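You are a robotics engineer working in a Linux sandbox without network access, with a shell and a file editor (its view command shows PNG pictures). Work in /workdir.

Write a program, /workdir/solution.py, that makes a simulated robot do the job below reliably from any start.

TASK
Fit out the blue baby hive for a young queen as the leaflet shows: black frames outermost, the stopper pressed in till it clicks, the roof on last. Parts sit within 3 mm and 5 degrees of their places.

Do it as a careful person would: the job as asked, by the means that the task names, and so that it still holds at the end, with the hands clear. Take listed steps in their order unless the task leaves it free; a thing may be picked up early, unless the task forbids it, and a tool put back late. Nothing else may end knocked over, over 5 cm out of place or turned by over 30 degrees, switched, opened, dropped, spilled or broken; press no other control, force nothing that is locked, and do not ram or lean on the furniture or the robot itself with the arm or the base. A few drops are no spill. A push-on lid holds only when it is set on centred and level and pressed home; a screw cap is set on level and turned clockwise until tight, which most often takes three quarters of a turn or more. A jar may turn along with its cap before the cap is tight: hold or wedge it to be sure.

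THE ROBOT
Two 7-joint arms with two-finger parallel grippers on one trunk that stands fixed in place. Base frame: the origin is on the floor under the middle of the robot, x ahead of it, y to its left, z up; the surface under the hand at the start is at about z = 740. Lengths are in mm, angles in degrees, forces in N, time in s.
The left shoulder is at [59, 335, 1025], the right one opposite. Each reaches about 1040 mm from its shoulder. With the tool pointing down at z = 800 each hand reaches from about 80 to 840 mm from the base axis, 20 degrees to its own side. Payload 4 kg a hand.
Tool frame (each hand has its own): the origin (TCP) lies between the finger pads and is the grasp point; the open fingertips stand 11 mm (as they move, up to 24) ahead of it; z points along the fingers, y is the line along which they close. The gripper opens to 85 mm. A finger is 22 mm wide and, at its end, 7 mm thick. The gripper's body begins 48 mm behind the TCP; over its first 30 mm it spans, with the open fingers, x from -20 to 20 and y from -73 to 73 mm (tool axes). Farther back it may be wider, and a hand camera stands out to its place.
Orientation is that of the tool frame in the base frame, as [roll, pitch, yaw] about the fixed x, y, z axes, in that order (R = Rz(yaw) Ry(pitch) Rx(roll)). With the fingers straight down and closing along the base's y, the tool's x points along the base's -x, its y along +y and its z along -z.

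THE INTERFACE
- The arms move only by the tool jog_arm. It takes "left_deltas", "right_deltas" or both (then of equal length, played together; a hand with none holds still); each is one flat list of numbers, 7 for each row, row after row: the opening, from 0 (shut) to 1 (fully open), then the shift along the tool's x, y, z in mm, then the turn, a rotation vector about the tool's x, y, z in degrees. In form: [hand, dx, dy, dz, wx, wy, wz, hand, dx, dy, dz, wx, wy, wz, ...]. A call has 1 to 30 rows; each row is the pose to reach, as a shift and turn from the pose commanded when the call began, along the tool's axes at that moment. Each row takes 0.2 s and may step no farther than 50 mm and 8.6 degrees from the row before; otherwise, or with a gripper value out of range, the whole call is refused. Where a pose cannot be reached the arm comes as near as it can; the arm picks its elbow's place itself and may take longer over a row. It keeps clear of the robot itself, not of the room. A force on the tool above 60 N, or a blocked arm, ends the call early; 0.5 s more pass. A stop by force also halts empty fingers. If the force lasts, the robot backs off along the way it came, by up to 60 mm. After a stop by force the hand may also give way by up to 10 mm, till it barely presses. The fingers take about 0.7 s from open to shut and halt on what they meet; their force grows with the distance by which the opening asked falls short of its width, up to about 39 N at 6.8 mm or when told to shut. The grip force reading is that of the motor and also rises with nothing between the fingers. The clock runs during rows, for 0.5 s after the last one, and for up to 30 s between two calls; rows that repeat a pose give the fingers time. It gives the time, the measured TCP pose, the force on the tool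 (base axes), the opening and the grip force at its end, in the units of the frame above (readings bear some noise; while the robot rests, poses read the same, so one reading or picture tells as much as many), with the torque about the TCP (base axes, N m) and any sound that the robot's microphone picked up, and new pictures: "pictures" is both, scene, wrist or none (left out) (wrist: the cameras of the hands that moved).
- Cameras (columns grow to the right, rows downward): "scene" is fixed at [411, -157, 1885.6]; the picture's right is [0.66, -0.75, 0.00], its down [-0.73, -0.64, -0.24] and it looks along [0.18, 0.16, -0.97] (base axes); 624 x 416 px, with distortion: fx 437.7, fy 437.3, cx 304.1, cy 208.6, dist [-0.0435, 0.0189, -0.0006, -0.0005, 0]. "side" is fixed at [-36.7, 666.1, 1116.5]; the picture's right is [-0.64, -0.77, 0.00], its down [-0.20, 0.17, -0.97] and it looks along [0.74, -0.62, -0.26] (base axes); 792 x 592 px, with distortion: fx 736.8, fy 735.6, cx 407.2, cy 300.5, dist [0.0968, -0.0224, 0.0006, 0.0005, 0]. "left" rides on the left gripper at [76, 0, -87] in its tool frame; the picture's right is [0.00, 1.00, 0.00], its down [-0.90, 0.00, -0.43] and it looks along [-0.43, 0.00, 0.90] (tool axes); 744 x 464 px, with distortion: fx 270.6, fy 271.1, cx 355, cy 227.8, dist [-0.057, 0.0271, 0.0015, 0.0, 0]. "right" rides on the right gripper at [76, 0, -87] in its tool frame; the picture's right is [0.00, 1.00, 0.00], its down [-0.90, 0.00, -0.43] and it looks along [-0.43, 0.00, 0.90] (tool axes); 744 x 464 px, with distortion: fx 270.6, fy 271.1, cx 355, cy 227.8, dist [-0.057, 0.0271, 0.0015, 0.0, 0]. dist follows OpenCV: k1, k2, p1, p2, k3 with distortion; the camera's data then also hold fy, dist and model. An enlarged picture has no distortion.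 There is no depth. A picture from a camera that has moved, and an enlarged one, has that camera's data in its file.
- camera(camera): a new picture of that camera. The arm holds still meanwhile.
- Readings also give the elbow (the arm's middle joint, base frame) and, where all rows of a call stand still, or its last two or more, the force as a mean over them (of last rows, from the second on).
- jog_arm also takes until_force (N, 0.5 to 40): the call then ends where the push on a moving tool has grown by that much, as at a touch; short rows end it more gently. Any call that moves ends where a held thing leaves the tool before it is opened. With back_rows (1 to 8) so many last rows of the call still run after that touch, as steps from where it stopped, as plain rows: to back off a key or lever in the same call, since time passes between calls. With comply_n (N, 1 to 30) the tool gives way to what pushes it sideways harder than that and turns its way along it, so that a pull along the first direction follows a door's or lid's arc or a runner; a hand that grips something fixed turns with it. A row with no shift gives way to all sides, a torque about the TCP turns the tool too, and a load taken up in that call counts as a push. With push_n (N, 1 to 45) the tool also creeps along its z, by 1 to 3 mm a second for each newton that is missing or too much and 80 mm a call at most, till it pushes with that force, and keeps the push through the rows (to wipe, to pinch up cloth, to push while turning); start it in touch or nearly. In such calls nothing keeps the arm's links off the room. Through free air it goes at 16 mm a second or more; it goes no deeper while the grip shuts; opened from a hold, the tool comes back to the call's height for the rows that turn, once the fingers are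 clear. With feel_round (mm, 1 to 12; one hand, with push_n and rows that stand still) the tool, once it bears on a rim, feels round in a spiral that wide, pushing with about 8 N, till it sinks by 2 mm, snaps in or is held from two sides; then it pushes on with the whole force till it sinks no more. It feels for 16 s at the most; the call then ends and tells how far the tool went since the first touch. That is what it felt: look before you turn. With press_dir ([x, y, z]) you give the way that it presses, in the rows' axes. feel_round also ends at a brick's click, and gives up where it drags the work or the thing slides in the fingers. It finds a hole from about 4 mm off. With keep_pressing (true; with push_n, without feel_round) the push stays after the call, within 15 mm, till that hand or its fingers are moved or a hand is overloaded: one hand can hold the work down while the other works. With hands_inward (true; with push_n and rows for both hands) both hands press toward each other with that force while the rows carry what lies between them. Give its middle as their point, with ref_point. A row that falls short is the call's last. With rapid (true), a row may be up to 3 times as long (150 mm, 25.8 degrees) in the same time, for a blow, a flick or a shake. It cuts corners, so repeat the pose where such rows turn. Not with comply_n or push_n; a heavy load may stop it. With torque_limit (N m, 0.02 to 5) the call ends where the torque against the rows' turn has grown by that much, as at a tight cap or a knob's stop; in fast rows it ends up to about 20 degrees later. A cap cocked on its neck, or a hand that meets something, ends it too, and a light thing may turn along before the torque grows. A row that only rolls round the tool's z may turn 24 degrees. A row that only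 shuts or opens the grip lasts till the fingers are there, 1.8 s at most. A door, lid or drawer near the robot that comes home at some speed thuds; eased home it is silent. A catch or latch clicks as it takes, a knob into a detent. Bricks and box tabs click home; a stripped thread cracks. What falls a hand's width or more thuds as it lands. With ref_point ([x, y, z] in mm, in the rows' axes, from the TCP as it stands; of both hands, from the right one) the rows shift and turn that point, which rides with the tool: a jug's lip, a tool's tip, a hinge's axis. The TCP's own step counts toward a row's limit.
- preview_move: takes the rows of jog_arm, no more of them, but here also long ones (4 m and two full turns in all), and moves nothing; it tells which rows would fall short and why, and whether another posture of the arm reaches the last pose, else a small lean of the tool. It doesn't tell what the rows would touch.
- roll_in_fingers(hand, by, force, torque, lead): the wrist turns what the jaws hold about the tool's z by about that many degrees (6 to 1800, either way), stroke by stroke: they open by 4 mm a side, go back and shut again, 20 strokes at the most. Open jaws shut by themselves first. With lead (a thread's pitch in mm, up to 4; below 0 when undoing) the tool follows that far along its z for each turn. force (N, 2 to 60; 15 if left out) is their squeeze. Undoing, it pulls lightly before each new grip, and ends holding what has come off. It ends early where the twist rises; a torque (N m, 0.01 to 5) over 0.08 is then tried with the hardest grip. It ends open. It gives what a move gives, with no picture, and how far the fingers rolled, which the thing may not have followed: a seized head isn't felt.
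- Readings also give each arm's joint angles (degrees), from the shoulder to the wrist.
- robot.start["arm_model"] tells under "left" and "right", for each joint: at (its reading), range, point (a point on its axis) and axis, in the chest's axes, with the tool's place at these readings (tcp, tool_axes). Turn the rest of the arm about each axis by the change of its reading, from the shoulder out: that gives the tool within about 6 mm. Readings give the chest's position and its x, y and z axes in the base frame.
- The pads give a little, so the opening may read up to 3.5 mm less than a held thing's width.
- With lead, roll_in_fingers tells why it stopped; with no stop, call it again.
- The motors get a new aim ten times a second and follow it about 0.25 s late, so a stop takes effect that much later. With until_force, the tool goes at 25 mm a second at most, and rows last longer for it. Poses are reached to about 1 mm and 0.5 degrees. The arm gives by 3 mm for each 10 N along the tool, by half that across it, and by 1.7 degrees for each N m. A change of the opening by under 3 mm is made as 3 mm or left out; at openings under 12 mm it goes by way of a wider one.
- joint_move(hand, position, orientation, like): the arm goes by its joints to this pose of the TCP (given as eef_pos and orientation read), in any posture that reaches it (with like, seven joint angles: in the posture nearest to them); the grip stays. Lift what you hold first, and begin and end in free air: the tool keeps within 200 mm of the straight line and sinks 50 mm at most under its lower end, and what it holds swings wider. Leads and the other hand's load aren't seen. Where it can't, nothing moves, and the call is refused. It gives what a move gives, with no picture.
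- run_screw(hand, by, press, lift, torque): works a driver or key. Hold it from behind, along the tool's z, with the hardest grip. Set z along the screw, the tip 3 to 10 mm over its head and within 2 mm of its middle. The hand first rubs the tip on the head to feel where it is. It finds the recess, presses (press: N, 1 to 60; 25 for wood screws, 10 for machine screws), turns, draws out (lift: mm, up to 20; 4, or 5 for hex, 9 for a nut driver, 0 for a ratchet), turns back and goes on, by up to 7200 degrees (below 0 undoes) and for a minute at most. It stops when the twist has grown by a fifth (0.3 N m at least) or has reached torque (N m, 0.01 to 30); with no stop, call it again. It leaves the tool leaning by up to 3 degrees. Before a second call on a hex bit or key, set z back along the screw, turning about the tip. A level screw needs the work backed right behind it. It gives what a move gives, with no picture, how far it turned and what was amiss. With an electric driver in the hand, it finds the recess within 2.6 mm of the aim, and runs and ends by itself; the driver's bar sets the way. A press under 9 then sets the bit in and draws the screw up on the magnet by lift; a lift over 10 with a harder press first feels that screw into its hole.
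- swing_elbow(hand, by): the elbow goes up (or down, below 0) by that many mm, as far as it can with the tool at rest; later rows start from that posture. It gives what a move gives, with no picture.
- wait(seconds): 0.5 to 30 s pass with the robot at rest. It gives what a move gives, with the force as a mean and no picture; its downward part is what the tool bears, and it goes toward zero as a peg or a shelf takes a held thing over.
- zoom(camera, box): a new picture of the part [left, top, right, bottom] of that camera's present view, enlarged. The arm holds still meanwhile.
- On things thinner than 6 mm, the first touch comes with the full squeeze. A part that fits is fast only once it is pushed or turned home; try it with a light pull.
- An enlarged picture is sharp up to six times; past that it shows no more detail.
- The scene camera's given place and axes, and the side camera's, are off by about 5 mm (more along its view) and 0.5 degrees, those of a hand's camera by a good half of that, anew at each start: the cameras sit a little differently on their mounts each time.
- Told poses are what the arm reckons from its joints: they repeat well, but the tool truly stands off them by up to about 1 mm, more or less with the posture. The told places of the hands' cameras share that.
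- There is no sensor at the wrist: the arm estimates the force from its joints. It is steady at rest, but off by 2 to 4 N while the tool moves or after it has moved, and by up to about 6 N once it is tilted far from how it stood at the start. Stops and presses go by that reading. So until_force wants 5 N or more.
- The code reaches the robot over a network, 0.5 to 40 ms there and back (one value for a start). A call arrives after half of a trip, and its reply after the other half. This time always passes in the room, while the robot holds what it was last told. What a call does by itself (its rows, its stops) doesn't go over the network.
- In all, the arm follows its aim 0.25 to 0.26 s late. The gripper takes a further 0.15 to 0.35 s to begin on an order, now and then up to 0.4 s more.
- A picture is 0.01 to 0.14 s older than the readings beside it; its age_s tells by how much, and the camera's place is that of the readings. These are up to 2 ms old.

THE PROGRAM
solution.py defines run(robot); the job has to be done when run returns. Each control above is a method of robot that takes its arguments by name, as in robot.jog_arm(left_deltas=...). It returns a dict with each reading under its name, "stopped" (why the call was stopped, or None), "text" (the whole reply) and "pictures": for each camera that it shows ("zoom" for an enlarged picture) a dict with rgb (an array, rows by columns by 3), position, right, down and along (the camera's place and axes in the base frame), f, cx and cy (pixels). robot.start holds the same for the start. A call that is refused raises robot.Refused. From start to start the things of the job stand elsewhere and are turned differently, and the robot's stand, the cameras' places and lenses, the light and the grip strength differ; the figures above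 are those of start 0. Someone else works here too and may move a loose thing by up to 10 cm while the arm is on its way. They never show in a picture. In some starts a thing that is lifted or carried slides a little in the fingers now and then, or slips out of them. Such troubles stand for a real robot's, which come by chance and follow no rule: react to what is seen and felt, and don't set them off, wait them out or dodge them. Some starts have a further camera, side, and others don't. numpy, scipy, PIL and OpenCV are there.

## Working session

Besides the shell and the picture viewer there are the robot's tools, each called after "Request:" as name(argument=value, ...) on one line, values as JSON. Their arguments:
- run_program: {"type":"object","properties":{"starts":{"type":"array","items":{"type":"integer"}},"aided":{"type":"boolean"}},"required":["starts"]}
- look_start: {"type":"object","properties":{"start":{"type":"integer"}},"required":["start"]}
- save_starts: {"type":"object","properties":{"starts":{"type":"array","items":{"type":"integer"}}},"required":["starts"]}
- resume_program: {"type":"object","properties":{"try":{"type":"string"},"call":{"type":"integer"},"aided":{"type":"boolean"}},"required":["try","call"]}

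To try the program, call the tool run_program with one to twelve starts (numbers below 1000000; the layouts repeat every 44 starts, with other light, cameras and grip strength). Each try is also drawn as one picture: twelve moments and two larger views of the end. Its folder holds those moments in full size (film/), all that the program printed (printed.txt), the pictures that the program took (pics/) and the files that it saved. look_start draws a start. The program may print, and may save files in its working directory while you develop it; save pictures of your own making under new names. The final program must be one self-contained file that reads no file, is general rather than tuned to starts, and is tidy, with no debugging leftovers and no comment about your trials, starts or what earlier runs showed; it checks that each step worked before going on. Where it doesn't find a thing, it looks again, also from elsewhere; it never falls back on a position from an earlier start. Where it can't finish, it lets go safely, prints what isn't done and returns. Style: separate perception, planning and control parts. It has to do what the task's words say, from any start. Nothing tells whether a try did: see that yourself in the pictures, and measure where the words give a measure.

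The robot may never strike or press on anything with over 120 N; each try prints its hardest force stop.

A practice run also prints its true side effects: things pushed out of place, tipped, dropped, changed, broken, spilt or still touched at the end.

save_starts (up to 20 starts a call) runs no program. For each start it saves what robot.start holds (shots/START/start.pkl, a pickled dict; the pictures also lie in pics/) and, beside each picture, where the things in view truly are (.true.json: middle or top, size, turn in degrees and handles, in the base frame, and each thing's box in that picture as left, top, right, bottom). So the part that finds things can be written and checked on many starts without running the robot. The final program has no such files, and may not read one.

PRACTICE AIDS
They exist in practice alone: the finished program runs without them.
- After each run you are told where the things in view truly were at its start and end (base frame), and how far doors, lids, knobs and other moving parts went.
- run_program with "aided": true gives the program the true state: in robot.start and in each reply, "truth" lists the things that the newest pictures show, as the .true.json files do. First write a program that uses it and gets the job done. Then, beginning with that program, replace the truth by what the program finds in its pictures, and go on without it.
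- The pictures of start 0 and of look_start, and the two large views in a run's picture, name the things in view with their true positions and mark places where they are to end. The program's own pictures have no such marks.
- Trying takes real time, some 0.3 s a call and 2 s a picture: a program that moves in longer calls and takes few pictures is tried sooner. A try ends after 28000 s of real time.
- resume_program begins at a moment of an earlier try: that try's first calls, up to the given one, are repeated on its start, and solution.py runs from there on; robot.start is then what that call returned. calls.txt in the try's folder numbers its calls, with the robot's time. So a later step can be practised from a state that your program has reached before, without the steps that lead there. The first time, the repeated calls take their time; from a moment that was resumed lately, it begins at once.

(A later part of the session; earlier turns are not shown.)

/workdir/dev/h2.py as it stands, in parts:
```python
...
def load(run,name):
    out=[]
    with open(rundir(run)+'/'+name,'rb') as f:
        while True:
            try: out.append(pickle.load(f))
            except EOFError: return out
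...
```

Request:
run_program(starts=[163,160,157,154,156,161], aided=true)

```text
start 163: the program ran to its end; ended at 1718 s after 930 calls; force stops 0; side effects: none; picture: runs/039_start163/film.png
truly, at the start (base frame, mm): baby hive middle [764.0, -67.0, 797.0], turned -115.0 degrees; queen excluder middle [602.0, 337.0, 796.0], turned -88.0 degrees; feeder middle [599.0, 405.0, 796.0], turned -88.0 degrees; fondant block middle [648.0, 184.0, 784.0], turned -88.0 degrees; entrance slide middle [638.0, 266.0, 774.0], turned -88.0 degrees; fondant block middle [578.0, 182.0, 784.0], turned -88.0 degrees; vent slide middle [568.0, 263.0, 774.0], turned -88.0 degrees; foundation frame middle [760.0, 349.0, 800.0], turned -88.0 degrees; comb frame middle [758.0, 399.0, 800.0], turned -88.0 degrees; comb frame middle [763.0, 249.0, 800.0], turned -88.0 degrees; comb frame middle [765.0, 199.0, 800.0], turned -88.0 degrees; foundation frame middle [762.0, 299.0, 800.0], turned -88.0 degrees; inner cover middle [612.0, -353.0, 759.0], turned -94.0 degrees; hive roof middle [768.0, -389.0, 777.0], turned -94.0 degrees; feed hole stopper middle [602.0, -503.0, 757.0], turned -94.0 degrees; comb board middle [684.0, 296.0, 787.0], turned -88.0 degrees
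truly, at the end (base frame, mm): baby hive middle [725.0, -72.0, 797.0], turned -93.0 degrees; queen excluder middle [731.0, -146.0, 798.0], turned -93.0 degrees; feeder middle [729.0, -171.0, 798.0], turned -93.0 degrees; fondant block middle [709.0, -169.0, 790.0], turned -93.0 degrees; entrance slide middle [662.0, -8.0, 779.0], turned -93.0 degrees; fondant block middle [752.0, -172.0, 790.0], turned -91.0 degrees; vent slide middle [655.0, -128.0, 779.0], turned -93.0 degrees; foundation frame middle [741.0, 23.0, 804.0], turned -93.0 degrees; comb frame middle [737.0, -50.0, 804.0], turned -93.0 degrees; comb frame middle [735.0, -86.0, 804.0], turned -94.0 degrees; comb frame middle [739.0, -13.0, 804.0], turned -93.0 degrees; foundation frame middle [732.0, -122.0, 804.0], turned -93.0 degrees; inner cover middle [736.0, -72.0, 858.0], turned -94.0 degrees; hive roof middle [737.0, -73.0, 872.0], turned -94.0 degrees; feed hole stopper middle [731.0, -166.0, 857.0], turned -99.0 degrees
k [578. 182. 785.] lean 179 err 1.4 tilt 0
! inspect True fondant block [ 0.57  1.97 -1.44  0.4  -1.34  2.94]
! RECOVERED fondant block
! feeder [0.7 1.1] [1.3 3.1] [-0.2  2.3] slide
! feeder [0.7 0.4] [1.3 2.4] [-0.2  1.4] slide
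! feeder [-0.1 -0.4] [0.5 1.6] [-0.7  0.5] False
! c402 SET BACK comb frame
! located c430 v116 comb frame [765. 200. 803.] lean 0 err 3.0 tilt 0
! RECOVERED comb frame
! c474 SET BACK comb frame
! located c502 v135 comb frame [758. 399. 803.] lean 0 err 3.3 tilt 0
! RECOVERED comb frame
! c659 SET BACK vent slide
! located c687 v189 vent slide [568. 262. 775.] lean 4 err 1.4 tilt 4
! RECOVERED vent slide
! c744 SET BACK inner cover
! located c774 v214 inner cover [ 614. -352.  760.] lean 0 err 1.3 tilt 0
! RECOVERED inner cover
! c863 SET BACK roof
! located c892 v245 roof [ 770. -388.  776.] lean 0 err 1.6 tilt 0
! RECOVERED roof
Done: the hive is fitted out.

start 160: the program ran to its end; ended at 962 s after 576 calls; force stops 0; side effects: none; picture: runs/039_start160/film.png
truly, at the start (base frame, mm): baby hive middle [699.0, -26.0, 797.0], turned -88.0 degrees; queen excluder middle [595.0, 328.0, 796.0], turned -91.0 degrees; feeder middle [596.0, 396.0, 796.0], turned -91.0 degrees; fondant block middle [632.0, 173.0, 784.0], turned -91.0 degrees; entrance slide middle [627.0, 255.0, 774.0], turned -91.0 degrees; fondant block middle [562.0, 174.0, 784.0], turned -91.0 degrees; vent slide middle [557.0, 256.0, 774.0], turned -91.0 degrees; foundation frame middle [753.0, 332.0, 800.0], turned -91.0 degrees; comb frame middle [754.0, 382.0, 800.0], turned -91.0 degrees; comb frame middle [751.0, 232.0, 800.0], turned -91.0 degrees; comb frame middle [751.0, 182.0, 800.0], turned -91.0 degrees; foundation frame middle [752.0, 282.0, 800.0], turned -91.0 degrees; inner cover middle [597.0, -320.0, 759.0], turned -90.0 degrees; hive roof middle [755.0, -345.0, 777.0], turned -90.0 degrees; feed hole stopper middle [597.0, -471.0, 757.0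], turned -90.0 degrees; comb board middle [674.0, 283.0, 787.0], turned -91.0 degrees
truly, at the end (base frame, mm): baby hive middle [699.0, -27.0, 797.0], turned -88.0 degrees; queen excluder middle [712.0, -101.0, 798.0], turned -88.0 degrees; feeder middle [713.0, -126.0, 798.0], turned -88.0 degrees; fondant block middle [692.0, -127.0, 790.0], turned -90.0 degrees; entrance slide middle [631.0, 31.0, 779.0], turned -88.0 degrees; fondant block middle [735.0, -125.0, 790.0], turned -92.0 degrees; vent slide middle [635.0, -88.0, 779.0], turned -88.0 degrees; foundation frame middle [707.0, 69.0, 804.0], turned -88.0 degrees; comb frame middle [709.0, -4.0, 804.0], turned -88.0 degrees; comb frame middle [708.0, 33.0, 804.0], turned -88.0 degrees; comb frame middle [710.0, -40.0, 804.0], turned -88.0 degrees; foundation frame middle [711.0, -75.0, 804.0], turned -88.0 degrees; inner cover middle [710.0, -26.0, 858.0], turned -89.0 degrees; hive roof middle [711.0, -27.0, 872.0], turned -88.0 degrees; feed hole stopper middle [712.0, -120.0, 857.0], turned -93.0 degrees
! c64 SET BACK queen excluder
! located c92 v26 queen excluder [595. 328. 797.] lean 2 err 0.7 tilt 2
! RECOVERED queen excluder
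! inspect True fondant block [-0.18  0.    0.33 -0.16 -0.16 -4.1 ]
Done: the hive is fitted out.

start 157: the program ran to its end; ended at 1326 s after 727 calls; force stops 0; side effects: none; picture: runs/039_start157/film.png
truly, at the start (base frame, mm): baby hive middle [756.0, -6.0, 797.0], turned -114.0 degrees; queen excluder middle [599.0, 345.0, 796.0], turned -89.0 degrees; feeder middle [598.0, 414.0, 796.0], turned -89.0 degrees; fondant block middle [642.0, 192.0, 784.0], turned -89.0 degrees; entrance slide middle [634.0, 274.0, 774.0], turned -89.0 degrees; fondant block middle [572.0, 191.0, 784.0], turned -89.0 degrees; vent slide middle [564.0, 273.0, 774.0], turned -89.0 degrees; foundation frame middle [757.0, 355.0, 800.0], turned -89.0 degrees; comb frame middle [756.0, 405.0, 800.0], turned -89.0 degrees; comb frame middle [759.0, 255.0, 800.0], turned -89.0 degrees; comb frame middle [760.0, 205.0, 800.0], turned -89.0 degrees; foundation frame middle [758.0, 305.0, 800.0], turned -89.0 degrees; inner cover middle [626.0, -352.0, 759.0], turned -101.0 degrees; hive roof middle [777.0, -406.0, 777.0], turned -101.0 degrees; feed hole stopper middle [598.0, -501.0, 757.0], turned -101.0 degrees; comb board middle [680.0, 303.0, 787.0], turned -89.0 degrees
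truly, at the end (base frame, mm): baby hive middle [715.0, -10.0, 797.0], turned -93.0 degrees; queen excluder middle [722.0, -85.0, 798.0], turned -93.0 degrees; feeder middle [721.0, -109.0, 798.0], turned -93.0 degrees; fondant block middle [698.0, -107.0, 790.0], turned -93.0 degrees; entrance slide middle [652.0, 53.0, 779.0], turned -93.0 degrees; fondant block middle [743.0, -111.0, 790.0], turned -91.0 degrees; vent slide middle [646.0, -65.0, 779.0], turned -93.0 degrees; foundation frame middle [731.0, 85.0, 804.0], turned -93.0 degrees; comb frame middle [729.0, 49.0, 804.0], turned -93.0 degrees; comb frame middle [727.0, 13.0, 804.0], turned -93.0 degrees; comb frame middle [726.0, -23.0, 804.0], turned -93.0 degrees; foundation frame middle [723.0, -59.0, 804.0], turned -93.0 degrees; inner cover middle [726.0, -11.0, 858.0], turned -93.0 degrees; hive roof middle [726.0, -10.0, 872.0], turned -93.0 degrees; feed hole stopper middle [720.0, -105.0, 857.0], turned -97.0 degrees
! c373 SET BACK entrance slide
! located c403 v116 entrance slide [649. 274. 761.] lean 80 err 0.9 tilt 84
! plan L any w40.0 ax0 cost 23.9 skew0 open54
! meet c425 v121 w12.0 ax0
! RECOVERED entrance slide
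! c565 SET BACK stopper
! located c596 v166 stopper [ 599. -502.  757.] lean 1 err 1.2 tilt 0
! RECOVERED stopper
! c658 SET BACK roof
! located c687 v188 roof [ 776. -406.  777.] lean 0 err 0.4 tilt 0
! RECOVERED roof
Done: the hive is fitted out.

start 154: the program ran to its end; ended at 2244 s after 1230 calls; force stops 0; side effects: hive fondant1 broken; picture: runs/039_start154/film.png
truly, at the start (base frame, mm): baby hive middle [695.0, -31.0, 797.0], turned -68.0 degrees; queen excluder middle [609.0, 333.0, 796.0], turned -92.0 degrees; feeder middle [612.0, 401.0, 796.0], turned -92.0 degrees; fondant block middle [643.0, 178.0, 784.0], turned -92.0 degrees; entrance slide middle [639.0, 260.0, 774.0], turned -92.0 degrees; fondant block middle [573.0, 180.0, 784.0], turned -92.0 degrees; vent slide middle [570.0, 263.0, 774.0], turned -92.0 degrees; foundation frame middle [767.0, 333.0, 800.0], turned -92.0 degrees; comb frame middle [769.0, 383.0, 800.0], turned -92.0 degrees; comb frame middle [763.0, 233.0, 800.0], turned -92.0 degrees; comb frame middle [761.0, 183.0, 800.0], turned -92.0 degrees; foundation frame middle [765.0, 283.0, 800.0], turned -92.0 degrees; inner cover middle [582.0, -320.0, 759.0], turned -90.0 degrees; hive roof middle [740.0, -344.0, 777.0], turned -90.0 degrees; feed hole stopper middle [583.0, -471.0, 757.0], turned -90.0 degrees; roof board middle [670.0, -344.0, 744.0], turned -90.0 degrees
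truly, at the end (base frame, mm): baby hive middle [695.0, -28.0, 797.0], turned -83.0 degrees; queen excluder middle [716.0, -100.0, 798.0], turned -83.0 degrees; feeder middle [719.0, -122.0, 798.0], turned -82.0 degrees; fondant block middle [698.0, -127.0, 790.0], turned -83.0 degrees; entrance slide middle [622.0, 23.0, 779.0], turned -83.0 degrees; fondant block middle [740.0, -119.0, 790.0], turned -85.0 degrees; vent slide middle [638.0, -95.0, 779.0], turned -83.0 degrees; foundation frame middle [695.0, 68.0, 804.0], turned -83.0 degrees; comb frame middle [698.0, 32.0, 804.0], turned -83.0 degrees; comb frame middle [703.0, -3.0, 804.0], turned -82.0 degrees; comb frame middle [708.0, -39.0, 804.0], turned -82.0 degrees; foundation frame middle [712.0, -74.0, 804.0], turned -83.0 degrees; inner cover middle [706.0, -26.0, 858.0], turned -83.0 degrees; hive roof middle [706.0, -26.0, 872.0], turned -82.0 degrees; feed hole stopper middle [719.0, -118.0, 862.0], turned -4.0 degrees; roof board middle [670.0, -344.0, 744.0], turned -90.0 degrees
ted c515 v115 comb frame [771. 383. 802.] lean 0 err 2.0 tilt 0
! c525 the comb frame slipped out of the fingers
! located c551 v125 comb frame [772. 383. 803.] lean 0 err 2.7 tilt 0
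! RECOVERED comb frame
! c794 the stopper slipped out of the fingers
! located c825 v206 stopper [ 604. -204.  764.] lean 90 err 2.1 tilt 90
! take_up failed c846
! located c874 v218 stopper [ 604. -204.  764.] lean 89 err 2.2 tilt 90
! take_up failed c895
! located c923 v230 stopper [ 604. -204.  763.] lean 90 err 2.4 tilt 90
! drag c929 30 ('R', '[600.5 -205.9 805.6 | 180.0 -30.0 0.0]', array([-19.,   0.,  -0.])) 8s
! room inf False 0s
! located c964 v240 stopper [ 585. -188.  752.] lean 17 err 2.6 tilt 163
! c1138 the stopper does not sit in its place
! SKIPPING stopper
! c1163 SET BACK roof
! located c1192 v292 roof [ 742. -344.  777.] lean 0 err 1.0 tilt 0
! RECOVERED roof
Done: the hive is fitted out.

start 156: the program ran to its end; ended at 1356 s after 744 calls; force stops 0; side effects: none; picture: runs/039_start156/film.png
truly, at the start (base frame, mm): baby hive middle [727.0, -37.0, 797.0], turned -98.0 degrees; queen excluder middle [596.0, 335.0, 796.0], turned -89.0 degrees; feeder middle [595.0, 404.0, 796.0], turned -89.0 degrees; fondant block middle [638.0, 182.0, 784.0], turned -89.0 degrees; entrance slide middle [630.0, 264.0, 774.0], turned -89.0 degrees; fondant block middle [568.0, 181.0, 784.0], turned -89.0 degrees; vent slide middle [560.0, 263.0, 774.0], turned -89.0 degrees; foundation frame middle [754.0, 344.0, 800.0], turned -89.0 degrees; comb frame middle [753.0, 394.0, 800.0], turned -89.0 degrees; comb frame middle [755.0, 244.0, 800.0], turned -89.0 degrees; comb frame middle [756.0, 194.0, 800.0], turned -89.0 degrees; foundation frame middle [755.0, 294.0, 800.0], turned -89.0 degrees; inner cover middle [599.0, -353.0, 759.0], turned -89.0 degrees; hive roof middle [757.0, -376.0, 777.0], turned -89.0 degrees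; feed hole stopper middle [601.0, -504.0, 757.0], turned -89.0 degrees; comb board middle [677.0, 293.0, 787.0], turned -89.0 degrees
truly, at the end (base frame, mm): baby hive middle [690.0, -37.0, 797.0], turned -98.0 degrees; queen excluder middle [691.0, -113.0, 798.0], turned -98.0 degrees; feeder middle [687.0, -138.0, 798.0], turned -98.0 degrees; fondant block middle [667.0, -135.0, 790.0], turned -98.0 degrees; entrance slide middle [634.0, 31.0, 779.0], turned -98.0 degrees; fondant block middle [708.0, -141.0, 790.0], turned -98.0 degrees; vent slide middle [617.0, -87.0, 779.0], turned -98.0 degrees; foundation frame middle [714.0, 55.0, 804.0], turned -98.0 degrees; comb frame middle [700.0, -52.0, 804.0], turned -99.0 degrees; comb frame middle [711.0, 20.0, 804.0], turned -99.0 degrees; comb frame middle [705.0, -16.0, 804.0], turned -98.0 degrees; foundation frame middle [694.0, -87.0, 804.0], turned -98.0 degrees; inner cover middle [702.0, -39.0, 858.0], turned -99.0 degrees; hive roof middle [700.0, -39.0, 872.0], turned -98.0 degrees; feed hole stopper middle [688.0, -132.0, 857.0], turned -86.0 degrees; roof board middle [687.0, -377.0, 744.0], turned -89.0 degrees
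! c115 SET BACK feeder
! located c147 v38 feeder [596. 404. 797.] lean 0 err 1.4 tilt 0
! RECOVERED feeder
! c469 SET BACK vent slide
! located c497 v141 vent slide [560. 262. 774.] lean 3 err 1.0 tilt 4
! RECOVERED vent slide
! c553 SET BACK inner cover
! located c584 v164 inner cover [ 598. -353.  760.] lean 0 err 1.0 tilt 0
! RECOVERED inner cover
! c629 SET BACK stopper
! located c661 v183 stopper [ 601. -505.  757.] lean 1 err 1.5 tilt 0
! RECOVERED stopper
Done: the hive is fitted out.

start 161: the program ran to its end; ended at 1496 s after 828 calls; force stops 0; side effects: none; picture: runs/039_start161/film.png
truly, at the start (base frame, mm): baby hive middle [678.0, -30.0, 797.0], turned -71.0 degrees; queen excluder middle [616.0, 336.0, 796.0], turned -89.0 degrees; feeder middle [615.0, 404.0, 796.0], turned -89.0 degrees; fondant block middle [657.0, 182.0, 784.0], turned -89.0 degrees; entrance slide middle [650.0, 264.0, 774.0], turned -89.0 degrees; fondant block middle [587.0, 182.0, 784.0], turned -89.0 degrees; vent slide middle [580.0, 264.0, 774.0], turned -89.0 degrees; foundation frame middle [774.0, 344.0, 800.0], turned -89.0 degrees; comb frame middle [773.0, 394.0, 800.0], turned -89.0 degrees; comb frame middle [775.0, 244.0, 800.0], turned -89.0 degrees; comb frame middle [775.0, 194.0, 800.0], turned -89.0 degrees; foundation frame middle [774.0, 294.0, 800.0], turned -89.0 degrees; inner cover middle [591.0, -339.0, 759.0], turned -87.0 degrees; hive roof middle [750.0, -357.0, 777.0], turned -87.0 degrees; feed hole stopper middle [598.0, -490.0, 757.0], turned -87.0 degrees; comb board middle [696.0, 293.0, 787.0], turned -89.0 degrees
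truly, at the end (base frame, mm): baby hive middle [687.0, -62.0, 797.0], turned -78.0 degrees; queen excluder middle [714.0, -132.0, 798.0], turned -77.0 degrees; feeder middle [719.0, -156.0, 798.0], turned -77.0 degrees; fondant block middle [698.0, -160.0, 790.0], turned -78.0 degrees; entrance slide middle [610.0, -18.0, 779.0], turned -78.0 degrees; fondant block middle [740.0, -153.0, 790.0], turned -77.0 degrees; vent slide middle [636.0, -134.0, 779.0], turned -78.0 degrees; foundation frame middle [677.0, 33.0, 804.0], turned -77.0 degrees; comb frame middle [685.0, -2.0, 804.0], turned -78.0 degrees; comb frame middle [692.0, -37.0, 804.0], turned -77.0 degrees; comb frame middle [701.0, -72.0, 804.0], turned -78.0 degrees; foundation frame middle [709.0, -107.0, 804.0], turned -77.0 degrees; inner cover middle [698.0, -59.0, 858.0], turned -78.0 degrees; hive roof middle [699.0, -60.0, 872.0], turned -78.0 degrees; feed hole stopper middle [718.0, -151.0, 857.0], turned -79.0 degrees; roof board middle [680.0, -360.0, 744.0], turned -87.0 degrees
! inspect True fondant block [ 2.87 -0.63  0.17 -0.12  0.35  0.06]
! feeder [ 1.2 -0.3] [ 4.3 -0.9] slide
! feeder [-1.7 -0.2] [-0.7 -0.8] False
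! feeder [-1.4  0.4] [-0.6 -0.1] [-1.4  2.1] slide
! feeder [-0.6 -0.2] [ 0.3 -0.7] [-1.1  0.5] False
! c354 SET BACK comb frame
! located c383 v101 comb frame [773. 392. 802.] lean 0 err 1.9 tilt 0
! RECOVERED comb frame
! c554 SET BACK vent slide
! located c583 v158 vent slide [579. 263. 774.] lean 4 err 0.7 tilt 4
! RECOVERED vent slide
! c641 SET BACK inner cover
! located c671 v181 inner cover [ 592. -338.  759.] lean 0 err 1.0 tilt 0
! RECOVERED inner cover
! c760 SET BACK roof
! located c789 v212 roof [ 748. -356.  777.] lean 1 err 0.7 tilt 0
! RECOVERED roof
Done: the hive is fitted out.
```

```bash
cd /workdir; grep -E '^!' runs/039_start154/log.txt | cut -c1-160 | head -50
```

```text
! c158 SET BACK fondant block
! located c187 v49 fondant block [574. 180. 784.] lean 180 err 0.5 tilt 0
! RECOVERED fondant block
! c296 SET BACK fondant block
! located c325 v72 fondant block [645. 177. 785.] lean 179 err 1.2 tilt 0
! inspect True fondant block [-0.15  2.73 -5.17  1.09  2.29 -0.62]
! plan None
! inspect True fondant block [ 0.91  2.6  -5.47  0.57  0.56 -0.62]
! plan None
! inspect True fondant block [ 0.83  2.11 -5.01  0.06  0.75 -0.54]
! plan None
! inspect True fondant block [ 0.78  2.28 -4.77  0.21  0.87 -1.07]
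! c431 the fondant block does not sit in its place
! SKIPPING fondant block
! c486 SET BACK comb frame
! located c515 v115 comb frame [771. 383. 802.] lean 0 err 2.0 tilt 0
! c525 the comb frame slipped out of the fingers
! located c551 v125 comb frame [772. 383. 803.] lean 0 err 2.7 tilt 0
! RECOVERED comb frame
! c794 the stopper slipped out of the fingers
! located c825 v206 stopper [ 604. -204.  764.] lean 90 err 2.1 tilt 90
! take_up failed c846
! located c874 v218 stopper [ 604. -204.  764.] lean 89 err 2.2 tilt 90
! take_up failed c895
! located c923 v230 stopper [ 604. -204.  763.] lean 90 err 2.4 tilt 90
! drag c929 30 ('R', '[600.5 -205.9 805.6 | 180.0 -30.0 0.0]', array([-19.,   0.,  -0.])) 8s
! room inf False 0s
! located c964 v240 stopper [ 585. -188.  752.] lean 17 err 2.6 tilt 163
! c1138 the stopper does not sit in its place
! SKIPPING stopper
! c1163 SET BACK roof
! located c1192 v292 roof [ 742. -344.  777.] lean 0 err 1.0 tilt 0
! RECOVERED roof
```

```bash
cd /workdir; grep -n -B1 -A16 'STOPPER = \|FONDANT = ' src/c_kit.py | head -70; cat src/e_hunt.py
```

```text
112-FEEDER = feeder_shape()
113:FONDANT = fondant_shape()
114-COMB_FRAME = frame_shape("wood", 6.3)
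115-BLACK_FRAME = frame_shape("black", 1.0)
116-ENTRANCE_SLIDE = slide_shape("yellow")
117-VENT_SLIDE = slide_shape("red")
118-COVER = cover_shape()
119:STOPPER = Shape([turned([(10.5, 0), (11.6, 1.2), (11.6, 6)], "orange"),
120-                 turned([(16, 6), (16, 16.5), (14.5, 18)], "orange")], spacing=2.0)
121-ROOF = roof_shape()
122-TABLE = Shape([block((0, 600), both(600), (-2, 0), "wood")], spacing=5.0)
123-
124-RACK = [(x, RACK_Y, 18.0) for x in RACK_X]
125-SLIDE_SLOTS = [(28.0, y, BOARD_THICKNESS) for y in (-34.0, -104.0)]
126-HOLDERS = {COMB_FRAME: RACK, BLACK_FRAME: RACK, EXCLUDER: [(-45.0, -80.0, BOARD_THICKNESS)],
127-           ENTRANCE_SLIDE: SLIDE_SLOTS, VENT_SLIDE: SLIDE_SLOTS}
128-
129-
130-def finger_reach(width):
131-    """How far the fingertips stand ahead of the TCP at an opening."""
132-    return 24.0 - 13.0 * (max(width - 10.0, 0.0) / 75.0) ** 2
133-
134-
135-@lru_cache(maxsize=None)


def colour_bins(rgb):
    """The cell of each pixel in a table of two colour ratios and brightness."""
    logs = np.log(np.asarray(rgb, np.float32) + 8)
    values = ((logs[..., 0] - logs[..., 1] + 2.4) / 0.05, (logs[..., 2] - logs[..., 1] + 3.0) / 0.07,
              (logs.max(-1) - 2.0) / 0.35)
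    return np.ravel_multi_index([value.astype(int) for value in values], COLOUR_TABLE, mode="clip")


def colour_shares(bins, blur):
    """How often each cell of the colour table is met, smoothed."""
    counts = np.bincount(bins, minlength=np.prod(COLOUR_TABLE)).reshape(COLOUR_TABLE)
    return gaussian_filter(counts / max(len(bins), 1), blur, mode="nearest").ravel()


def joined(first, second):
    return [np.concatenate(pair) for pair in zip(first, second)]


def places_in_cells(points, size):
    """For each point, how many earlier ones lie in its square of a level grid."""
    counts = defaultdict(count_up)
    return np.array([next(counts[x, y]) for x, y in (points[:, :2] // size).tolist()])


class Backdrop:
    """A view at half its size, with the known thing that each pixel shows and its depth."""

    FAR = 2000.0

    def __init__(self, view, things):
        self.view = view
        image = cv2.pyrDown(view.image)
        self.bins, self.edges = colour_bins(image), np.dstack(edge_directions(image))
        grid = np.stack(np.meshgrid(*(np.arange(1.0, size, 4) for size in view.size)), -1)
        rays = np.dstack([(grid - view.principal) / view.focal, np.ones(grid.shape[:2])])
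        far = apply(view.pose, self.FAR * rays.reshape(-1, 3))
        fronts = np.array([np.zeros(len(far))] + [
            thing.shape.front(apply(inv(thing.pose), far), apply(inv(thing.pose), view.eye), -0.5)
            for thing in things + view.grippers])
        self.labels, self.depth = (
            cv2.resize(layer.reshape(grid.shape[:2]).astype(np.float32), image.shape[1::-1],
                       interpolation=cv2.INTER_NEAREST)
            for layer in (fronts.argmax(0), self.FAR * (1 - fronts.max(0))))
        self.depth[[0, -1]] = self.depth[:, [0, -1]] = 0

    def cells(self, local):
        """The pixel of each point (camera axes, along axis 1), and whether it lies in the open."""
        rows, columns = self.depth.shape
        depth = np.maximum(local[:, 2], 1)
        scale = np.float32(self.view.focal / 2) / depth
        x, y = (np.clip(local[:, axis] * scale + np.float32(self.view.principal[axis] / 2 + 0.5),
                        0, size - 1).astype(np.int32) for axis, size in enumerate((columns, rows)))
        cells = y * columns + x
        return cells, depth < self.depth.ravel()[cells] + 2


class Hunt:
    """The search for a part that may lie in any pose.

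    A pose scores by covering pixels that look more like the part than like what is known
    to be there, and by laying its outline along edges. Poses are rotations and middles.
    """

    def __init__(self, views, thing, others, palette):
        self.thing, self.random = thing, np.random.default_rng(3)
        self.backdrops = [Backdrop(view, others) for view in views]
        self._sample(thing.shape, list(palette))
        own = np.array([colour_shares(np.concatenate(bins), (1.0, 1.0, 1.5)) for bins in palette.values()])
        bins = np.concatenate([backdrop.bins.ravel() for backdrop in self.backdrops])
        labels = np.concatenate([backdrop.labels.ravel() for backdrop in self.backdrops])
        usual = np.zeros(len(bins))
        for label in np.unique(labels):
            region = labels == label
            usual[region] = colour_shares(bins[region], (1.0, 1.0, 1.0))[bins[region]]
        floors = [[-1.0 if colour else -0.25] for colour in palette]
        gains = np.clip(np.log((own[:, bins] + 2e-5) / (usual + 2e-5)) / 2, floors, 1).astype(np.float32)
        self.gains = np.split(gains, len(views), axis=1)

    def _sample(self, shape, colours):
        """Picks points on faces and edges, and weighs them for each direction of view."""
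        faces = np.flatnonzero(np.isin(shape.face_colour, colours))[:160]
        edges = np.flatnonzero(~shape.concave | shape.drawn)
        edges = edges[self.random.permutation(len(edges))[:200]]
        self.classes = np.array([colours.index(colour) for colour in shape.face_colour[faces]])
        self.faces, self.edges = ((points - shape.centre).T.astype(np.float32)
                                  for points in (shape.face[faces], shape.edge[edges]))
        self.tangents = shape.tangent[edges].T.astype(np.float32)
        self.directions = unit(self.random.normal(size=(400, 3)))
        self.face_weights, self.edge_weights = [], []
        for direction in self.directions:
            eye = shape.centre + 400 * direction
            facing = np.maximum(shape.face_normal[faces] @ direction, 0)
            first, second = shape.first[edges] @ direction, shape.second[edges] @ direction
            kind = np.where(first * second < 0, 1.0, 0.4 * shape.sharp[edges] + 0.7 * shape.drawn[edges])
            foreshortening = np.linalg.norm(np.cross(shape.tangent[edges], direction), axis=1)
            self.face_weights.append(facing * ~shape.hides(shape.face[faces], eye))
            self.edge_weights.append(kind * foreshortening * ~shape.hides(shape.edge[edges], eye))
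        self.face_weights, self.edge_weights = (
            np.float32(weights / np.sum(weights, 1).mean())
            for weights in (self.face_weights, self.edge_weights))

    def score(self, rotations, middles, blur=None):
        """Scores poses by colour and, given a blur in mm, by edges too."""
        total = np.zeros(len(middles))
        for backdrop, gains in zip(self.backdrops, self.gains):
            back = inv(backdrop.view.pose)
            turns, places = np.float32(back[:3, :3] @ rotations), np.float32(apply(back, middles))
            towards_eye = -np.einsum("mij,mi->mj", turns, unit(places))
            aspect = (towards_eye @ self.directions.T).argmax(1)
            cells, seen = backdrop.cells(turns @ self.faces + places[:, :, None])
            total += (gains[self.classes, cells] * seen * self.face_weights[aspect]).sum(1)
            if blur is None:
                continue
            pixels = max(0.6, blur * backdrop.view.focal / 2 / np.median(places[:, 2]))
            edges = cv2.GaussianBlur(backdrop.edges, (0, 0), pixels).reshape(-1, 2) * pixels ** 0.5
            local, along = turns @ self.edges + places[:, :, None], turns @ self.tangents
            cells, seen = backdrop.cells(local)
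            x, y = (along[:, axis] * local[:, 2] - along[:, 2] * local[:, axis] for axis in (0, 1))
            match = (edges[cells, 0] * (y * y - x * x) - edges[cells, 1] * 2 * x * y) / (x * x + y * y + 1)
            total += 2 * ((match - 0.08) * seen * self.edge_weights[aspect]).sum(1)
        return total / len(self.backdrops)

    def _allowed(self, rotations, middles):
        """Middles moved into the work area and over the table."""
        shape = self.thing.shape
        feet = middles[:, 2] + (rotations[:, 2] @ (shape.corners - shape.centre).T).min(1)
        return np.minimum(middles + np.outer(np.maximum(TABLE_Z - feet, 0), UP), (FARTHEST_X, np.inf, np.inf))

    def _seeds(self, low, high, count):
        """Random poses round the points of a box that have the part's colours in the views."""
        points = self.random.uniform(low, high, (200000, 3))
        votes = np.where(points[:, 0] < FARTHEST_X - 10, 0.0, -10.0)
        for backdrop, gains in zip(self.backdrops, self.gains):
            cells, seen = backdrop.cells(apply(inv(backdrop.view.pose), points))
            votes += gains.max(0)[cells] * seen
        chances = np.exp(8 * votes / len(self.backdrops))
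        points = points[self.random.choice(len(points), count, p=chances / chances.sum())]
        rotations = Rotation.random(count, random_state=self.random).as_matrix()
        level = np.c_[self.random.normal(0, 0.12, (count // 2, 2)), self.random.uniform(0, 7, count // 2)]
        rotations[:count // 2] = Rotation.from_euler("xyz", level).as_matrix()
        rotations[:count // 3] @= RIGHT_TURNS[self.random.integers(len(RIGHT_TURNS), size=count // 3)]
        within = self.faces.T[self.random.integers(self.faces.shape[1], size=count)]
        return rotations, self._allowed(rotations, points - 0.7 * np.einsum("mij,mj->mi", rotations, within))

    def _climb(self, rotations, middles, reaches, brood=24):
        """Improves each pose on its own by random changes of the given sizes in mm."""
        rows = np.arange(len(middles)) * brood
        for reach in reaches:
            changes = self.random.normal(size=(len(rows) * brood, 6)) * reach
            changes *= self.random.random(changes.shape) < 0.6
            changes[rows] = 0
            turns = Rotation.from_rotvec(changes[:, 3:] * 1.6 / self.thing.shape.radius).as_matrix()
            rotations = np.repeat(rotations, brood, axis=0) @ turns
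            middles = self._allowed(rotations, np.repeat(middles, brood, axis=0) + changes[:, :3])
            scores = self.score(rotations, middles, blur=reach / 2)
            best = rows + scores.reshape(-1, brood).argmax(1)
            rotations, middles = rotations[best], middles[best]
        order = np.argsort(-scores[best])
        return rotations[order], middles[order]

    def _distinct(self, rotations, middles, count):
        """The first poses that differ from each other."""
        twins = np.array([twin[:3, :3] for twin in self.thing.twins()])
        kept = []
        for index, (rotation, middle) in enumerate(zip(rotations, middles)):
            alike = np.einsum("kij,tij->kt", rotations[kept], rotation @ twins).max(1) > 2.85
            near = np.linalg.norm(middles[kept] - middle, axis=1) < 0.2 * self.thing.shape.radius
            if len(kept) < count and not (alike & near).any():
                kept.append(index)
        return rotations[kept], middles[kept]

    def _scattered(self, hints, count=25):
        """Poses round each of the hints."""
        rotations = np.repeat([hint[:3, :3] for hint in hints], count, axis=0)
        middles = np.repeat([apply(hint, self.thing.shape.centre) for hint in hints], count, axis=0)
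        changes = self.random.normal(size=(len(middles), 6)) * (18, 18, 6, 5, 5, 10)
        return Rotation.from_rotvec(changes[:, 3:], degrees=True).as_matrix() @ rotations, middles + changes[:, :3]

    def _flipped(self, rotations, middles):
        """Poses turned by right angles in all ways about the middle of the part's surface."""
        offset, flipped = self.faces.mean(1), (rotations[:, None] @ RIGHT_TURNS).reshape(-1, 3, 3)
        return flipped, np.repeat(middles + rotations @ offset, len(RIGHT_TURNS), axis=0) - flipped @ offset

    def _polished(self, rotations, middles, count, rounds=1):
        starts = [np.repeat(each, rounds, axis=0) for each in self._distinct(rotations, middles, 120)]
        poses = self._climb(*starts, np.geomspace(self.thing.shape.radius / 12, 1, 14))
        return [pose(rotation, middle - rotation @ self.thing.shape.centre)
                for rotation, middle in zip(*self._distinct(*poses, count))]

    def guesses(self, low, high, hints, count=8):
        """The most likely poses of the part within a box or near one of the hints."""
        rotations, middles = self._seeds(low, high, 60000)
        scores = np.concatenate([self.score(rotations[first:first + 5000], middles[first:first + 5000])
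                                 for first in range(0, len(middles), 5000)])
        best = np.argsort(-scores)
        best = best[places_in_cells(middles[best], 80) < 40][:2000]
        poses = joined(self._distinct(rotations[best], middles[best], 200), self._scattered(hints))
        coarse = self.thing.shape.radius / 8
        rotations, middles = self._distinct(*self._climb(*poses, np.geomspace(coarse, coarse / 2, 8)), 40)
        return self._polished(*joined((rotations, middles), self._flipped(rotations[:4], middles[:4])), count)

    def look_alikes(self, thing, count=4):
        """The most likely poses that differ from a thing's own by right angles."""
        return self._polished(*self._flipped(thing.pose[None, :3, :3], thing.middle()[None]), count, 3)

    def rate(self, thing):
        return self.score(thing.pose[None, :3, :3], thing.middle()[None], blur=0.5)[0]
```

```bash
cd /workdir; awk '/^c325 /{f=1} f&&/^c39[0-9] /{exit} f' runs/039_start154/log.txt | grep -v 'track\|hunt' | sed -E 's/ q \[[^]]*\]//; s/bias .*hold/hold/' | cut -c1-190 | sed -n 1,90p
```

```text
! located c325 v72 fondant block [645. 177. 785.] lean 179 err 1.2 tilt 0
c325 v72 plan fondant block L own w21.0 ax0 cost 0.0 skew0 open35 [637.9 177.8 833.7 | 179.5 -40.4 -1.3] (array([ 0., -0., -0.]), array([ 0., -0., -0.])) cpu 0.1
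   .c326 jog_a l t613 [596.2, 308.8, 895.9] w 85.1 0.2 F [-1.8, 1.0, 2.7]   
   .c327 jog_a l t614 [596.2, 308.8, 896.0] w 85.1 0.1 F [-1.7, 1.0, 2.8]   
   .c329 jog_a l t618 [594.7, 190.3, 905.8] w 85.1 0.0 F [-0.1, 1.2, 0.9]   
   .c330 jog_a l t618 [594.6, 190.5, 905.8] w 85.1 0.0 F [-0.1, 1.1, 0.9]   
   .c332 jog_a l t622 [537.1, 87.0, 895.3] w 85.1 0.0 F [0.5, 1.2, -0.5]   
   .c333 jog_a l t623 [537.1, 87.1, 895.4] w 85.1 0.0 F [0.4, 1.2, -0.6]   
   .c335 jog_a l t627 [534.9, 206.9, 945.7] w 85.1 0.0 F [-0.2, 1.0, 1.6]   
   .c336 jog_a l t628 [534.8, 206.7, 945.4] w 85.1 0.0 F [-0.3, 1.1, 1.7]   
c337 v76 confirm_fallen fondant block True [644.6 177.1 820.2 | 179.8 0.2 88.2]
   .c338 jog_a l t630 [534.8, 206.7, 945.4] w 35.2 0.1 F [-0.3, 1.0, 1.7]   
   .c339 jog_a l t632 [636.9, 177.5, 904.5] w 35.2 0.1 F [-0.2, 0.0, 1.7]   
   .c340 jog_a l t633 [636.8, 177.4, 904.6] w 35.2 0.1 F [-0.2, 0.2, 1.6]   
   .c341 jog_a l t637 [637.3, 177.6, 833.3] w 35.2 0.1 F [-0.3, 1.4, 1.5] {'until_force': 6.0}  
   .c342 jog_a l t638 [637.3, 177.5, 833.2] w 20.9 1.3 F [-0.2, 1.4, 1.4]   
   .c343 wait r t639 [499.8, -409.9, 1149.9] w 85.1 0.1 F [1.2, 0.0, 0.0]   
   .c344 wait r t640 [499.8, -409.9, 1150.0] w 85.1 0.0 F [1.2, -0.1, 0.0]   
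   .c345 jog_a l t642 [637.3, 177.6, 833.2] w 25.5 0.1 F [-0.3, 1.6, 1.6]   
   .c346 jog_a l t643 [637.3, 177.5, 833.2] w 20.5 3.0 F [-0.3, 1.4, 1.4]   
   .c347 wait r t644 [499.8, -409.9, 1149.9] w 85.1 0.0 F [1.2, -0.1, 0.0]   
   .c348 wait r t645 [499.8, -409.9, 1150.0] w 85.1 0.1 F [1.2, 0.0, 0.1]   
   .c349 jog_a l t646 [637.3, 177.5, 833.2] w 26.4 0.1 F [-0.3, 1.4, 1.5]   
   .c350 jog_a l t648 [637.3, 177.5, 833.3] w 22.9 0.1 F [-0.3, 1.4, 1.7]  stopped in row 3 (left hand): the held thing left the tool; the commanded pose is now the measured one {'stopped in
   .c351 wait r t650 [499.8, -409.9, 1150.0] w 85.1 0.2 F [1.1, 0.0, 0.0]   
   .c352 wait r t650 [499.8, -409.9, 1150.0] w 85.1 0.1 F [1.2, -0.1, 0.0]   
   .c353 jog_a l t652 [637.3, 177.5, 833.4] w 25.5 0.0 F [-0.4, 1.3, 1.7]   
   .c354 jog_a l t653 [637.3, 177.5, 833.4] w 18.7 0.1 F [-0.2, 1.4, 1.6]   
   .c355 wait r t654 [499.8, -409.9, 1150.0] w 85.1 0.1 F [1.2, -0.1, 0.0]   
   .c356 wait r t655 [499.8, -409.9, 1150.0] w 85.1 0.0 F [1.2, -0.1, 0.0]   
   .c357 jog_a l t657 [637.3, 177.5, 833.4] w 25.5 0.1 F [-0.3, 1.6, 1.7]   
   .c358 jog_a l t658 [637.3, 177.5, 833.4] w 18.7 0.0 F [-0.4, 1.4, 1.8]   
   .c359 wait r t659 [499.8, -409.9, 1150.0] w 85.1 0.1 F [1.2, -0.1, -0.1]   
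   .c360 wait r t660 [499.8, -409.9, 1150.0] w 85.1 0.0 F [1.2, -0.1, 0.0]   
   .c361 jog_a l t662 [637.3, 177.5, 833.4] w 25.5 0.0 F [-0.2, 1.6, 1.8]   
   .c362 jog_a l t663 [637.3, 177.5, 833.4] w 18.7 0.0 F [-0.2, 1.5, 1.6]   
   .c363 wait r t664 [499.8, -409.9, 1150.0] w 85.1 0.0 F [1.2, -0.1, 0.0]   
   .c364 wait r t665 [499.8, -409.9, 1150.0] w 85.1 0.1 F [1.2, -0.1, 0.0]   
   .c365 jog_a l t666 [637.3, 177.5, 833.4] w 25.5 0.1 F [-0.3, 1.3, 1.8]   
   .c366 jog_a l t668 [637.3, 177.5, 833.4] w 18.7 0.1 F [-0.3, 1.4, 1.8]   
   .c367 wait r t669 [499.8, -409.9, 1150.0] w 85.1 0.1 F [1.2, -0.1, 0.0]   
   .c368 wait r t670 [499.8, -409.9, 1150.0] w 85.1 0.0 F [1.2, -0.1, 0.0]   
   .c369 jog_a l t671 [637.3, 177.5, 833.4] w 25.5 0.0 F [-0.3, 1.6, 1.7]   
   .c370 jog_a l t673 [637.3, 177.5, 833.4] w 18.0 0.9 F [-0.3, 1.6, 1.7]   
   .c371 wait r t674 [499.8, -409.9, 1150.0] w 85.1 0.0 F [1.2, -0.1, 0.1]   
   .c372 wait r t675 [499.8, -409.9, 1150.0] w 85.1 0.2 F [1.2, -0.1, 0.0]   
   .c373 jog_a l t676 [637.3, 177.5, 833.4] w 26.0 0.0 F [-0.5, 1.5, 1.9]   
   .c374 jog_a l t678 [637.3, 177.5, 833.4] w 18.5 1.2 F [-0.6, 1.5, 1.8]   
   .c375 wait r t679 [499.8, -409.9, 1150.0] w 85.1 0.1 F [1.2, -0.1, 0.0]   
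   .c376 wait r t680 [499.8, -409.9, 1150.0] w 85.1 0.0 F [1.2, -0.1, -0.1]   
   .c377 jog_a l t681 [637.3, 177.5, 833.4] w 26.4 0.1 F [-0.4, 1.6, 1.9]   
   .c378 jog_a l t683 [637.3, 177.5, 833.4] w 18.0 2.5 F [-0.3, 1.5, 1.8]   
   .c379 wait r t684 [499.8, -409.9, 1150.0] w 85.1 0.0 F [1.1, -0.2, -0.1]   
   .c380 wait r t685 [499.8, -409.9, 1150.0] w 85.1 0.1 F [1.1, -0.2, -0.1]   
   .c381 jog_a l t686 [637.3, 177.5, 833.4] w 26.0 0.0 F [-0.4, 1.8, 1.9]   
   .c382 jog_a l t688 [637.3, 177.6, 833.4] w 18.0 2.8 F [-0.4, 1.8, 1.9]   
   .c383 wait r t689 [499.8, -409.9, 1150.0] w 85.1 0.0 F [1.2, -0.2, 0.0]   
   .c384 wait r t690 [499.8, -409.9, 1150.0] w 85.1 0.1 F [1.2, -0.2, -0.1]   
   .c385 jog_a l t692 [638.2, 177.6, 858.5] w 18.0 3.0 F [0.0, 1.8, 1.5]   
c385 v76    res fondant block True [0.62 0.5  0.09] [ 0.17 -0.07  0.16]
   .c386 jog_a r t693 [499.9, -409.8, 1150.0] w 85.1 0.0 F [1.2, -0.2, 0.0]   
   .c387 joint r t700 [627.4, -277.6, 966.8] w 85.1 0.1 F [0.5, -1.0, 2.8]   
   .c388 jog_a r t701 [627.6, -277.6, 953.6] w 85.1 0.0 F [0.9, -0.7, 4.8]   
   .c389 jog_a l t706 [687.0, -127.7, 964.7] w 18.0 2.9 F [0.7, 2.2, -0.1]   
c389 v76    res fondant block True [ 0.04  0.18 -0.52] [ 0.04 -0.15  0.13]
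   .c390 jog_a l t707 [687.0, -127.7, 964.9] w 18.0 2.5 F [0.6, 2.3, 0.1]   
```

```bash
cd /workdir; grep -A12 'def fondant_shape' src/c_kit.py; python3 - <<'E'
import pickle,cv2,numpy as np
R=[]
with open('runs/039_start154/views.pkl','rb') as f:
    while True:
        try: r=pickle.load(f)
        except EOFError: break
        if 280<r['call']<432: R.append(r)
for r in R:
    print(r['n'],r['call'],r['hand'],[(t['centre'],t.get('size'),t['yaw'],t['tilt']) for t in r['truth'] or [] if 'fondant' in t['name']])
sel=[r for r in R if r['n'] in (74,76,77,78,79,80,81,82,83)]
ims=[cv2.resize(cv2.imdecode(r['jpg'],1)[...,::-1],(520,325)) for r in sel]
while len(ims)%3: ims.append(ims[0]*0)
cv2.imwrite('m.png',np.vstack([np.hstack(ims[i:i+3]) for i in range(0,len(ims),3)]))
E
grep -E '^   \.c350' runs/039_start154/log.txt
```

```text
def fondant_shape():
    inner, outer = (both(9), both(16)), (both(10.5), both(17.5))
    levels = [(*inner, 0), (*outer, 1.5), (*outer, 70.5), (*inner, 72)]
    return Shape([stack(levels, "cream")], spacing=2.0)


def slide_shape(colour):
    plate = [(both(16), both(1.5), 0), (both(20), both(2), 4.5), (both(20), both(2), 54)]
    return Shape([stack(plate, colour), block(both(6), (-24, -1), (42, 54), colour, bevel=1.0)],
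                 spacing=1.5)


def cover_shape():
63 281 left [([643.0, 178.0, 784.0], [21.0, 35.0, 72.0], -92.0, 0), ([740.0, -122.0, 790.0], [21.0, 35.0, 72.0], -85.0, 0)]
64 284 left [([643.0, 178.0, 784.0], [21.0, 35.0, 72.0], -92.0, 0), ([740.0, -122.0, 790.0], [21.0, 35.0, 72.0], -85.0, 0)]
65 304 left [([644.0, 177.0, 784.0], [21.0, 35.0, 72.0], -92.0, 0), ([740.0, -122.0, 790.0], [21.0, 35.0, 72.0], -85.0, 0)]
66 307 left [([644.0, 177.0, 784.0], [21.0, 35.0, 72.0], -92.0, 0), ([740.0, -122.0, 790.0], [21.0, 35.0, 72.0], -85.0, 0)]
67 310 left [([644.0, 177.0, 784.0], [21.0, 35.0, 72.0], -92.0, 0), ([740.0, -122.0, 790.0], [21.0, 35.0, 72.0], -85.0, 0)]
68 313 left [([644.0, 177.0, 784.0], [21.0, 35.0, 72.0], -92.0, 0), ([740.0, -122.0, 790.0], [21.0, 35.0, 72.0], -85.0, 0)]
69 316 left [([644.0, 177.0, 784.0], [21.0, 35.0, 72.0], -92.0, 0), ([740.0, -122.0, 790.0], [21.0, 35.0, 72.0], -85.0, 0)]
70 319 left [([644.0, 177.0, 784.0], [21.0, 35.0, 72.0], -92.0, 0), ([740.0, -122.0, 790.0], [21.0, 35.0, 72.0], -85.0, 0)]
71 322 left [([644.0, 177.0, 784.0], [21.0, 35.0, 72.0], -92.0, 0), ([740.0, -122.0, 790.0], [21.0, 35.0, 72.0], -85.0, 0)]
72 325 left [([644.0, 177.0, 784.0], [21.0, 35.0, 72.0], -92.0, 0), ([740.0, -122.0, 790.0], [21.0, 35.0, 72.0], -85.0, 0)]
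73 328 left [([644.0, 177.0, 784.0], [21.0, 35.0, 72.0], -92.0, 0), ([740.0, -122.0, 790.0], [21.0, 35.0, 72.0], -85.0, 0)]
74 331 left [([644.0, 177.0, 784.0], [21.0, 35.0, 72.0], -92.0, 0), ([740.0, -122.0, 790.0], [21.0, 35.0, 72.0], -85.0, 0)]
75 334 left [([644.0, 177.0, 784.0], [21.0, 35.0, 72.0], -92.0, 0), ([740.0, -122.0, 790.0], [21.0, 35.0, 72.0], -85.0, 0)]
76 337 left [([644.0, 177.0, 784.0], [21.0, 35.0, 72.0], -92.0, 0), ([740.0, -122.0, 790.0], [21.0, 35.0, 72.0], -85.0, 0)]
77 391 left [([694.0, -126.0, 915.0], [21.0, 35.0, 72.0], -83.0, 0), ([740.0, -122.0, 790.0], [21.0, 35.0, 72.0], -85.0, 0)]
78 392 right [([694.0, -126.0, 915.0], [21.0, 35.0, 72.0], -83.0, 0), ([740.0, -122.0, 790.0], [21.0, 35.0, 72.0], -85.0, 0)]
79 395 left [([695.0, -129.0, 861.0], [21.0, 35.0, 72.0], -82.0, 1), ([740.0, -122.0, 790.0], [21.0, 35.0, 72.0], -85.0, 0)]
80 396 right [([695.0, -129.0, 861.0], [21.0, 35.0, 72.0], -82.0, 1), ([740.0, -122.0, 790.0], [21.0, 35.0, 72.0], -85.0, 0)]
81 399 left [([697.0, -129.0, 831.0], [21.0, 35.0, 72.0], -82.0, 0), ([740.0, -122.0, 790.0], [21.0, 35.0, 72.0], -85.0, 0)]
82 400 right [([697.0, -129.0, 831.0], [21.0, 35.0, 72.0], -82.0, 0), ([740.0, -122.0, 790.0], [21.0, 35.0, 72.0], -85.0, 0)]
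83 406 left [([698.0, -129.0, 790.0], [21.0, 35.0, 72.0], -83.0, 0), ([740.0, -122.0, 790.0], [21.0, 35.0, 72.0], -85.0, 0)]
84 409 left [([698.0, -129.0, 790.0], [21.0, 35.0, 72.0], -83.0, 0), ([740.0, -122.0, 790.0], [21.0, 35.0, 72.0], -85.0, 0)]
85 410 right [([698.0, -129.0, 790.0], [21.0, 35.0, 72.0], -83.0, 0), ([740.0, -122.0, 790.0], [21.0, 35.0, 72.0], -85.0, 0)]
86 413 left [([698.0, -129.0, 790.0], [21.0, 35.0, 72.0], -83.0, 0), ([740.0, -122.0, 790.0], [21.0, 35.0, 72.0], -85.0, 0)]
87 416 left [([698.0, -129.0, 790.0], [21.0, 35.0, 72.0], -83.0, 0), ([740.0, -122.0, 790.0], [21.0, 35.0, 72.0], -85.0, 0)]
88 417 right [([698.0, -129.0, 790.0], [21.0, 35.0, 72.0], -83.0, 0), ([740.0, -122.0, 790.0], [21.0, 35.0, 72.0], -85.0, 0)]
89 420 left [([698.0, -129.0, 790.0], [21.0, 35.0, 72.0], -83.0, 0), ([740.0, -122.0, 790.0], [21.0, 35.0, 72.0], -85.0, 0)]
90 423 left [([698.0, -129.0, 790.0], [21.0, 35.0, 72.0], -83.0, 0), ([740.0, -122.0, 790.0], [21.0, 35.0, 72.0], -85.0, 0)]
91 424 right [([698.0, -129.0, 790.0], [21.0, 35.0, 72.0], -83.0, 0), ([740.0, -122.0, 790.0], [21.0, 35.0, 72.0], -85.0, 0)]
92 427 left [([698.0, -129.0, 790.0], [21.0, 35.0, 72.0], -83.0, 0), ([740.0, -122.0, 790.0], [21.0, 35.0, 72.0], -85.0, 0)]
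93 430 left [([698.0, -129.0, 790.0], [21.0, 35.0, 72.0], -83.0, 0), ([740.0, -122.0, 790.0], [21.0, 35.0, 72.0], -85.0, 0)]
94 431 right [([698.0, -129.0, 790.0], [21.0, 35.0, 72.0], -83.0, 0), ([740.0, -122.0, 790.0], [21.0, 35.0, 72.0], -85.0, 0)]
   .c350 jog_a l t648 [637.3, 177.5, 833.3] w 22.9 0.1 F [-0.3, 1.4, 1.7] q [41, 41, 28, 115, 16, -12, -41]  stopped in row 3 (left hand): the held thing left the tool; the commanded pose is now the measured one {'stopped in row 3 (left hand)': 'the held thing left the tool; the commanded pose is now the measured one'}
```

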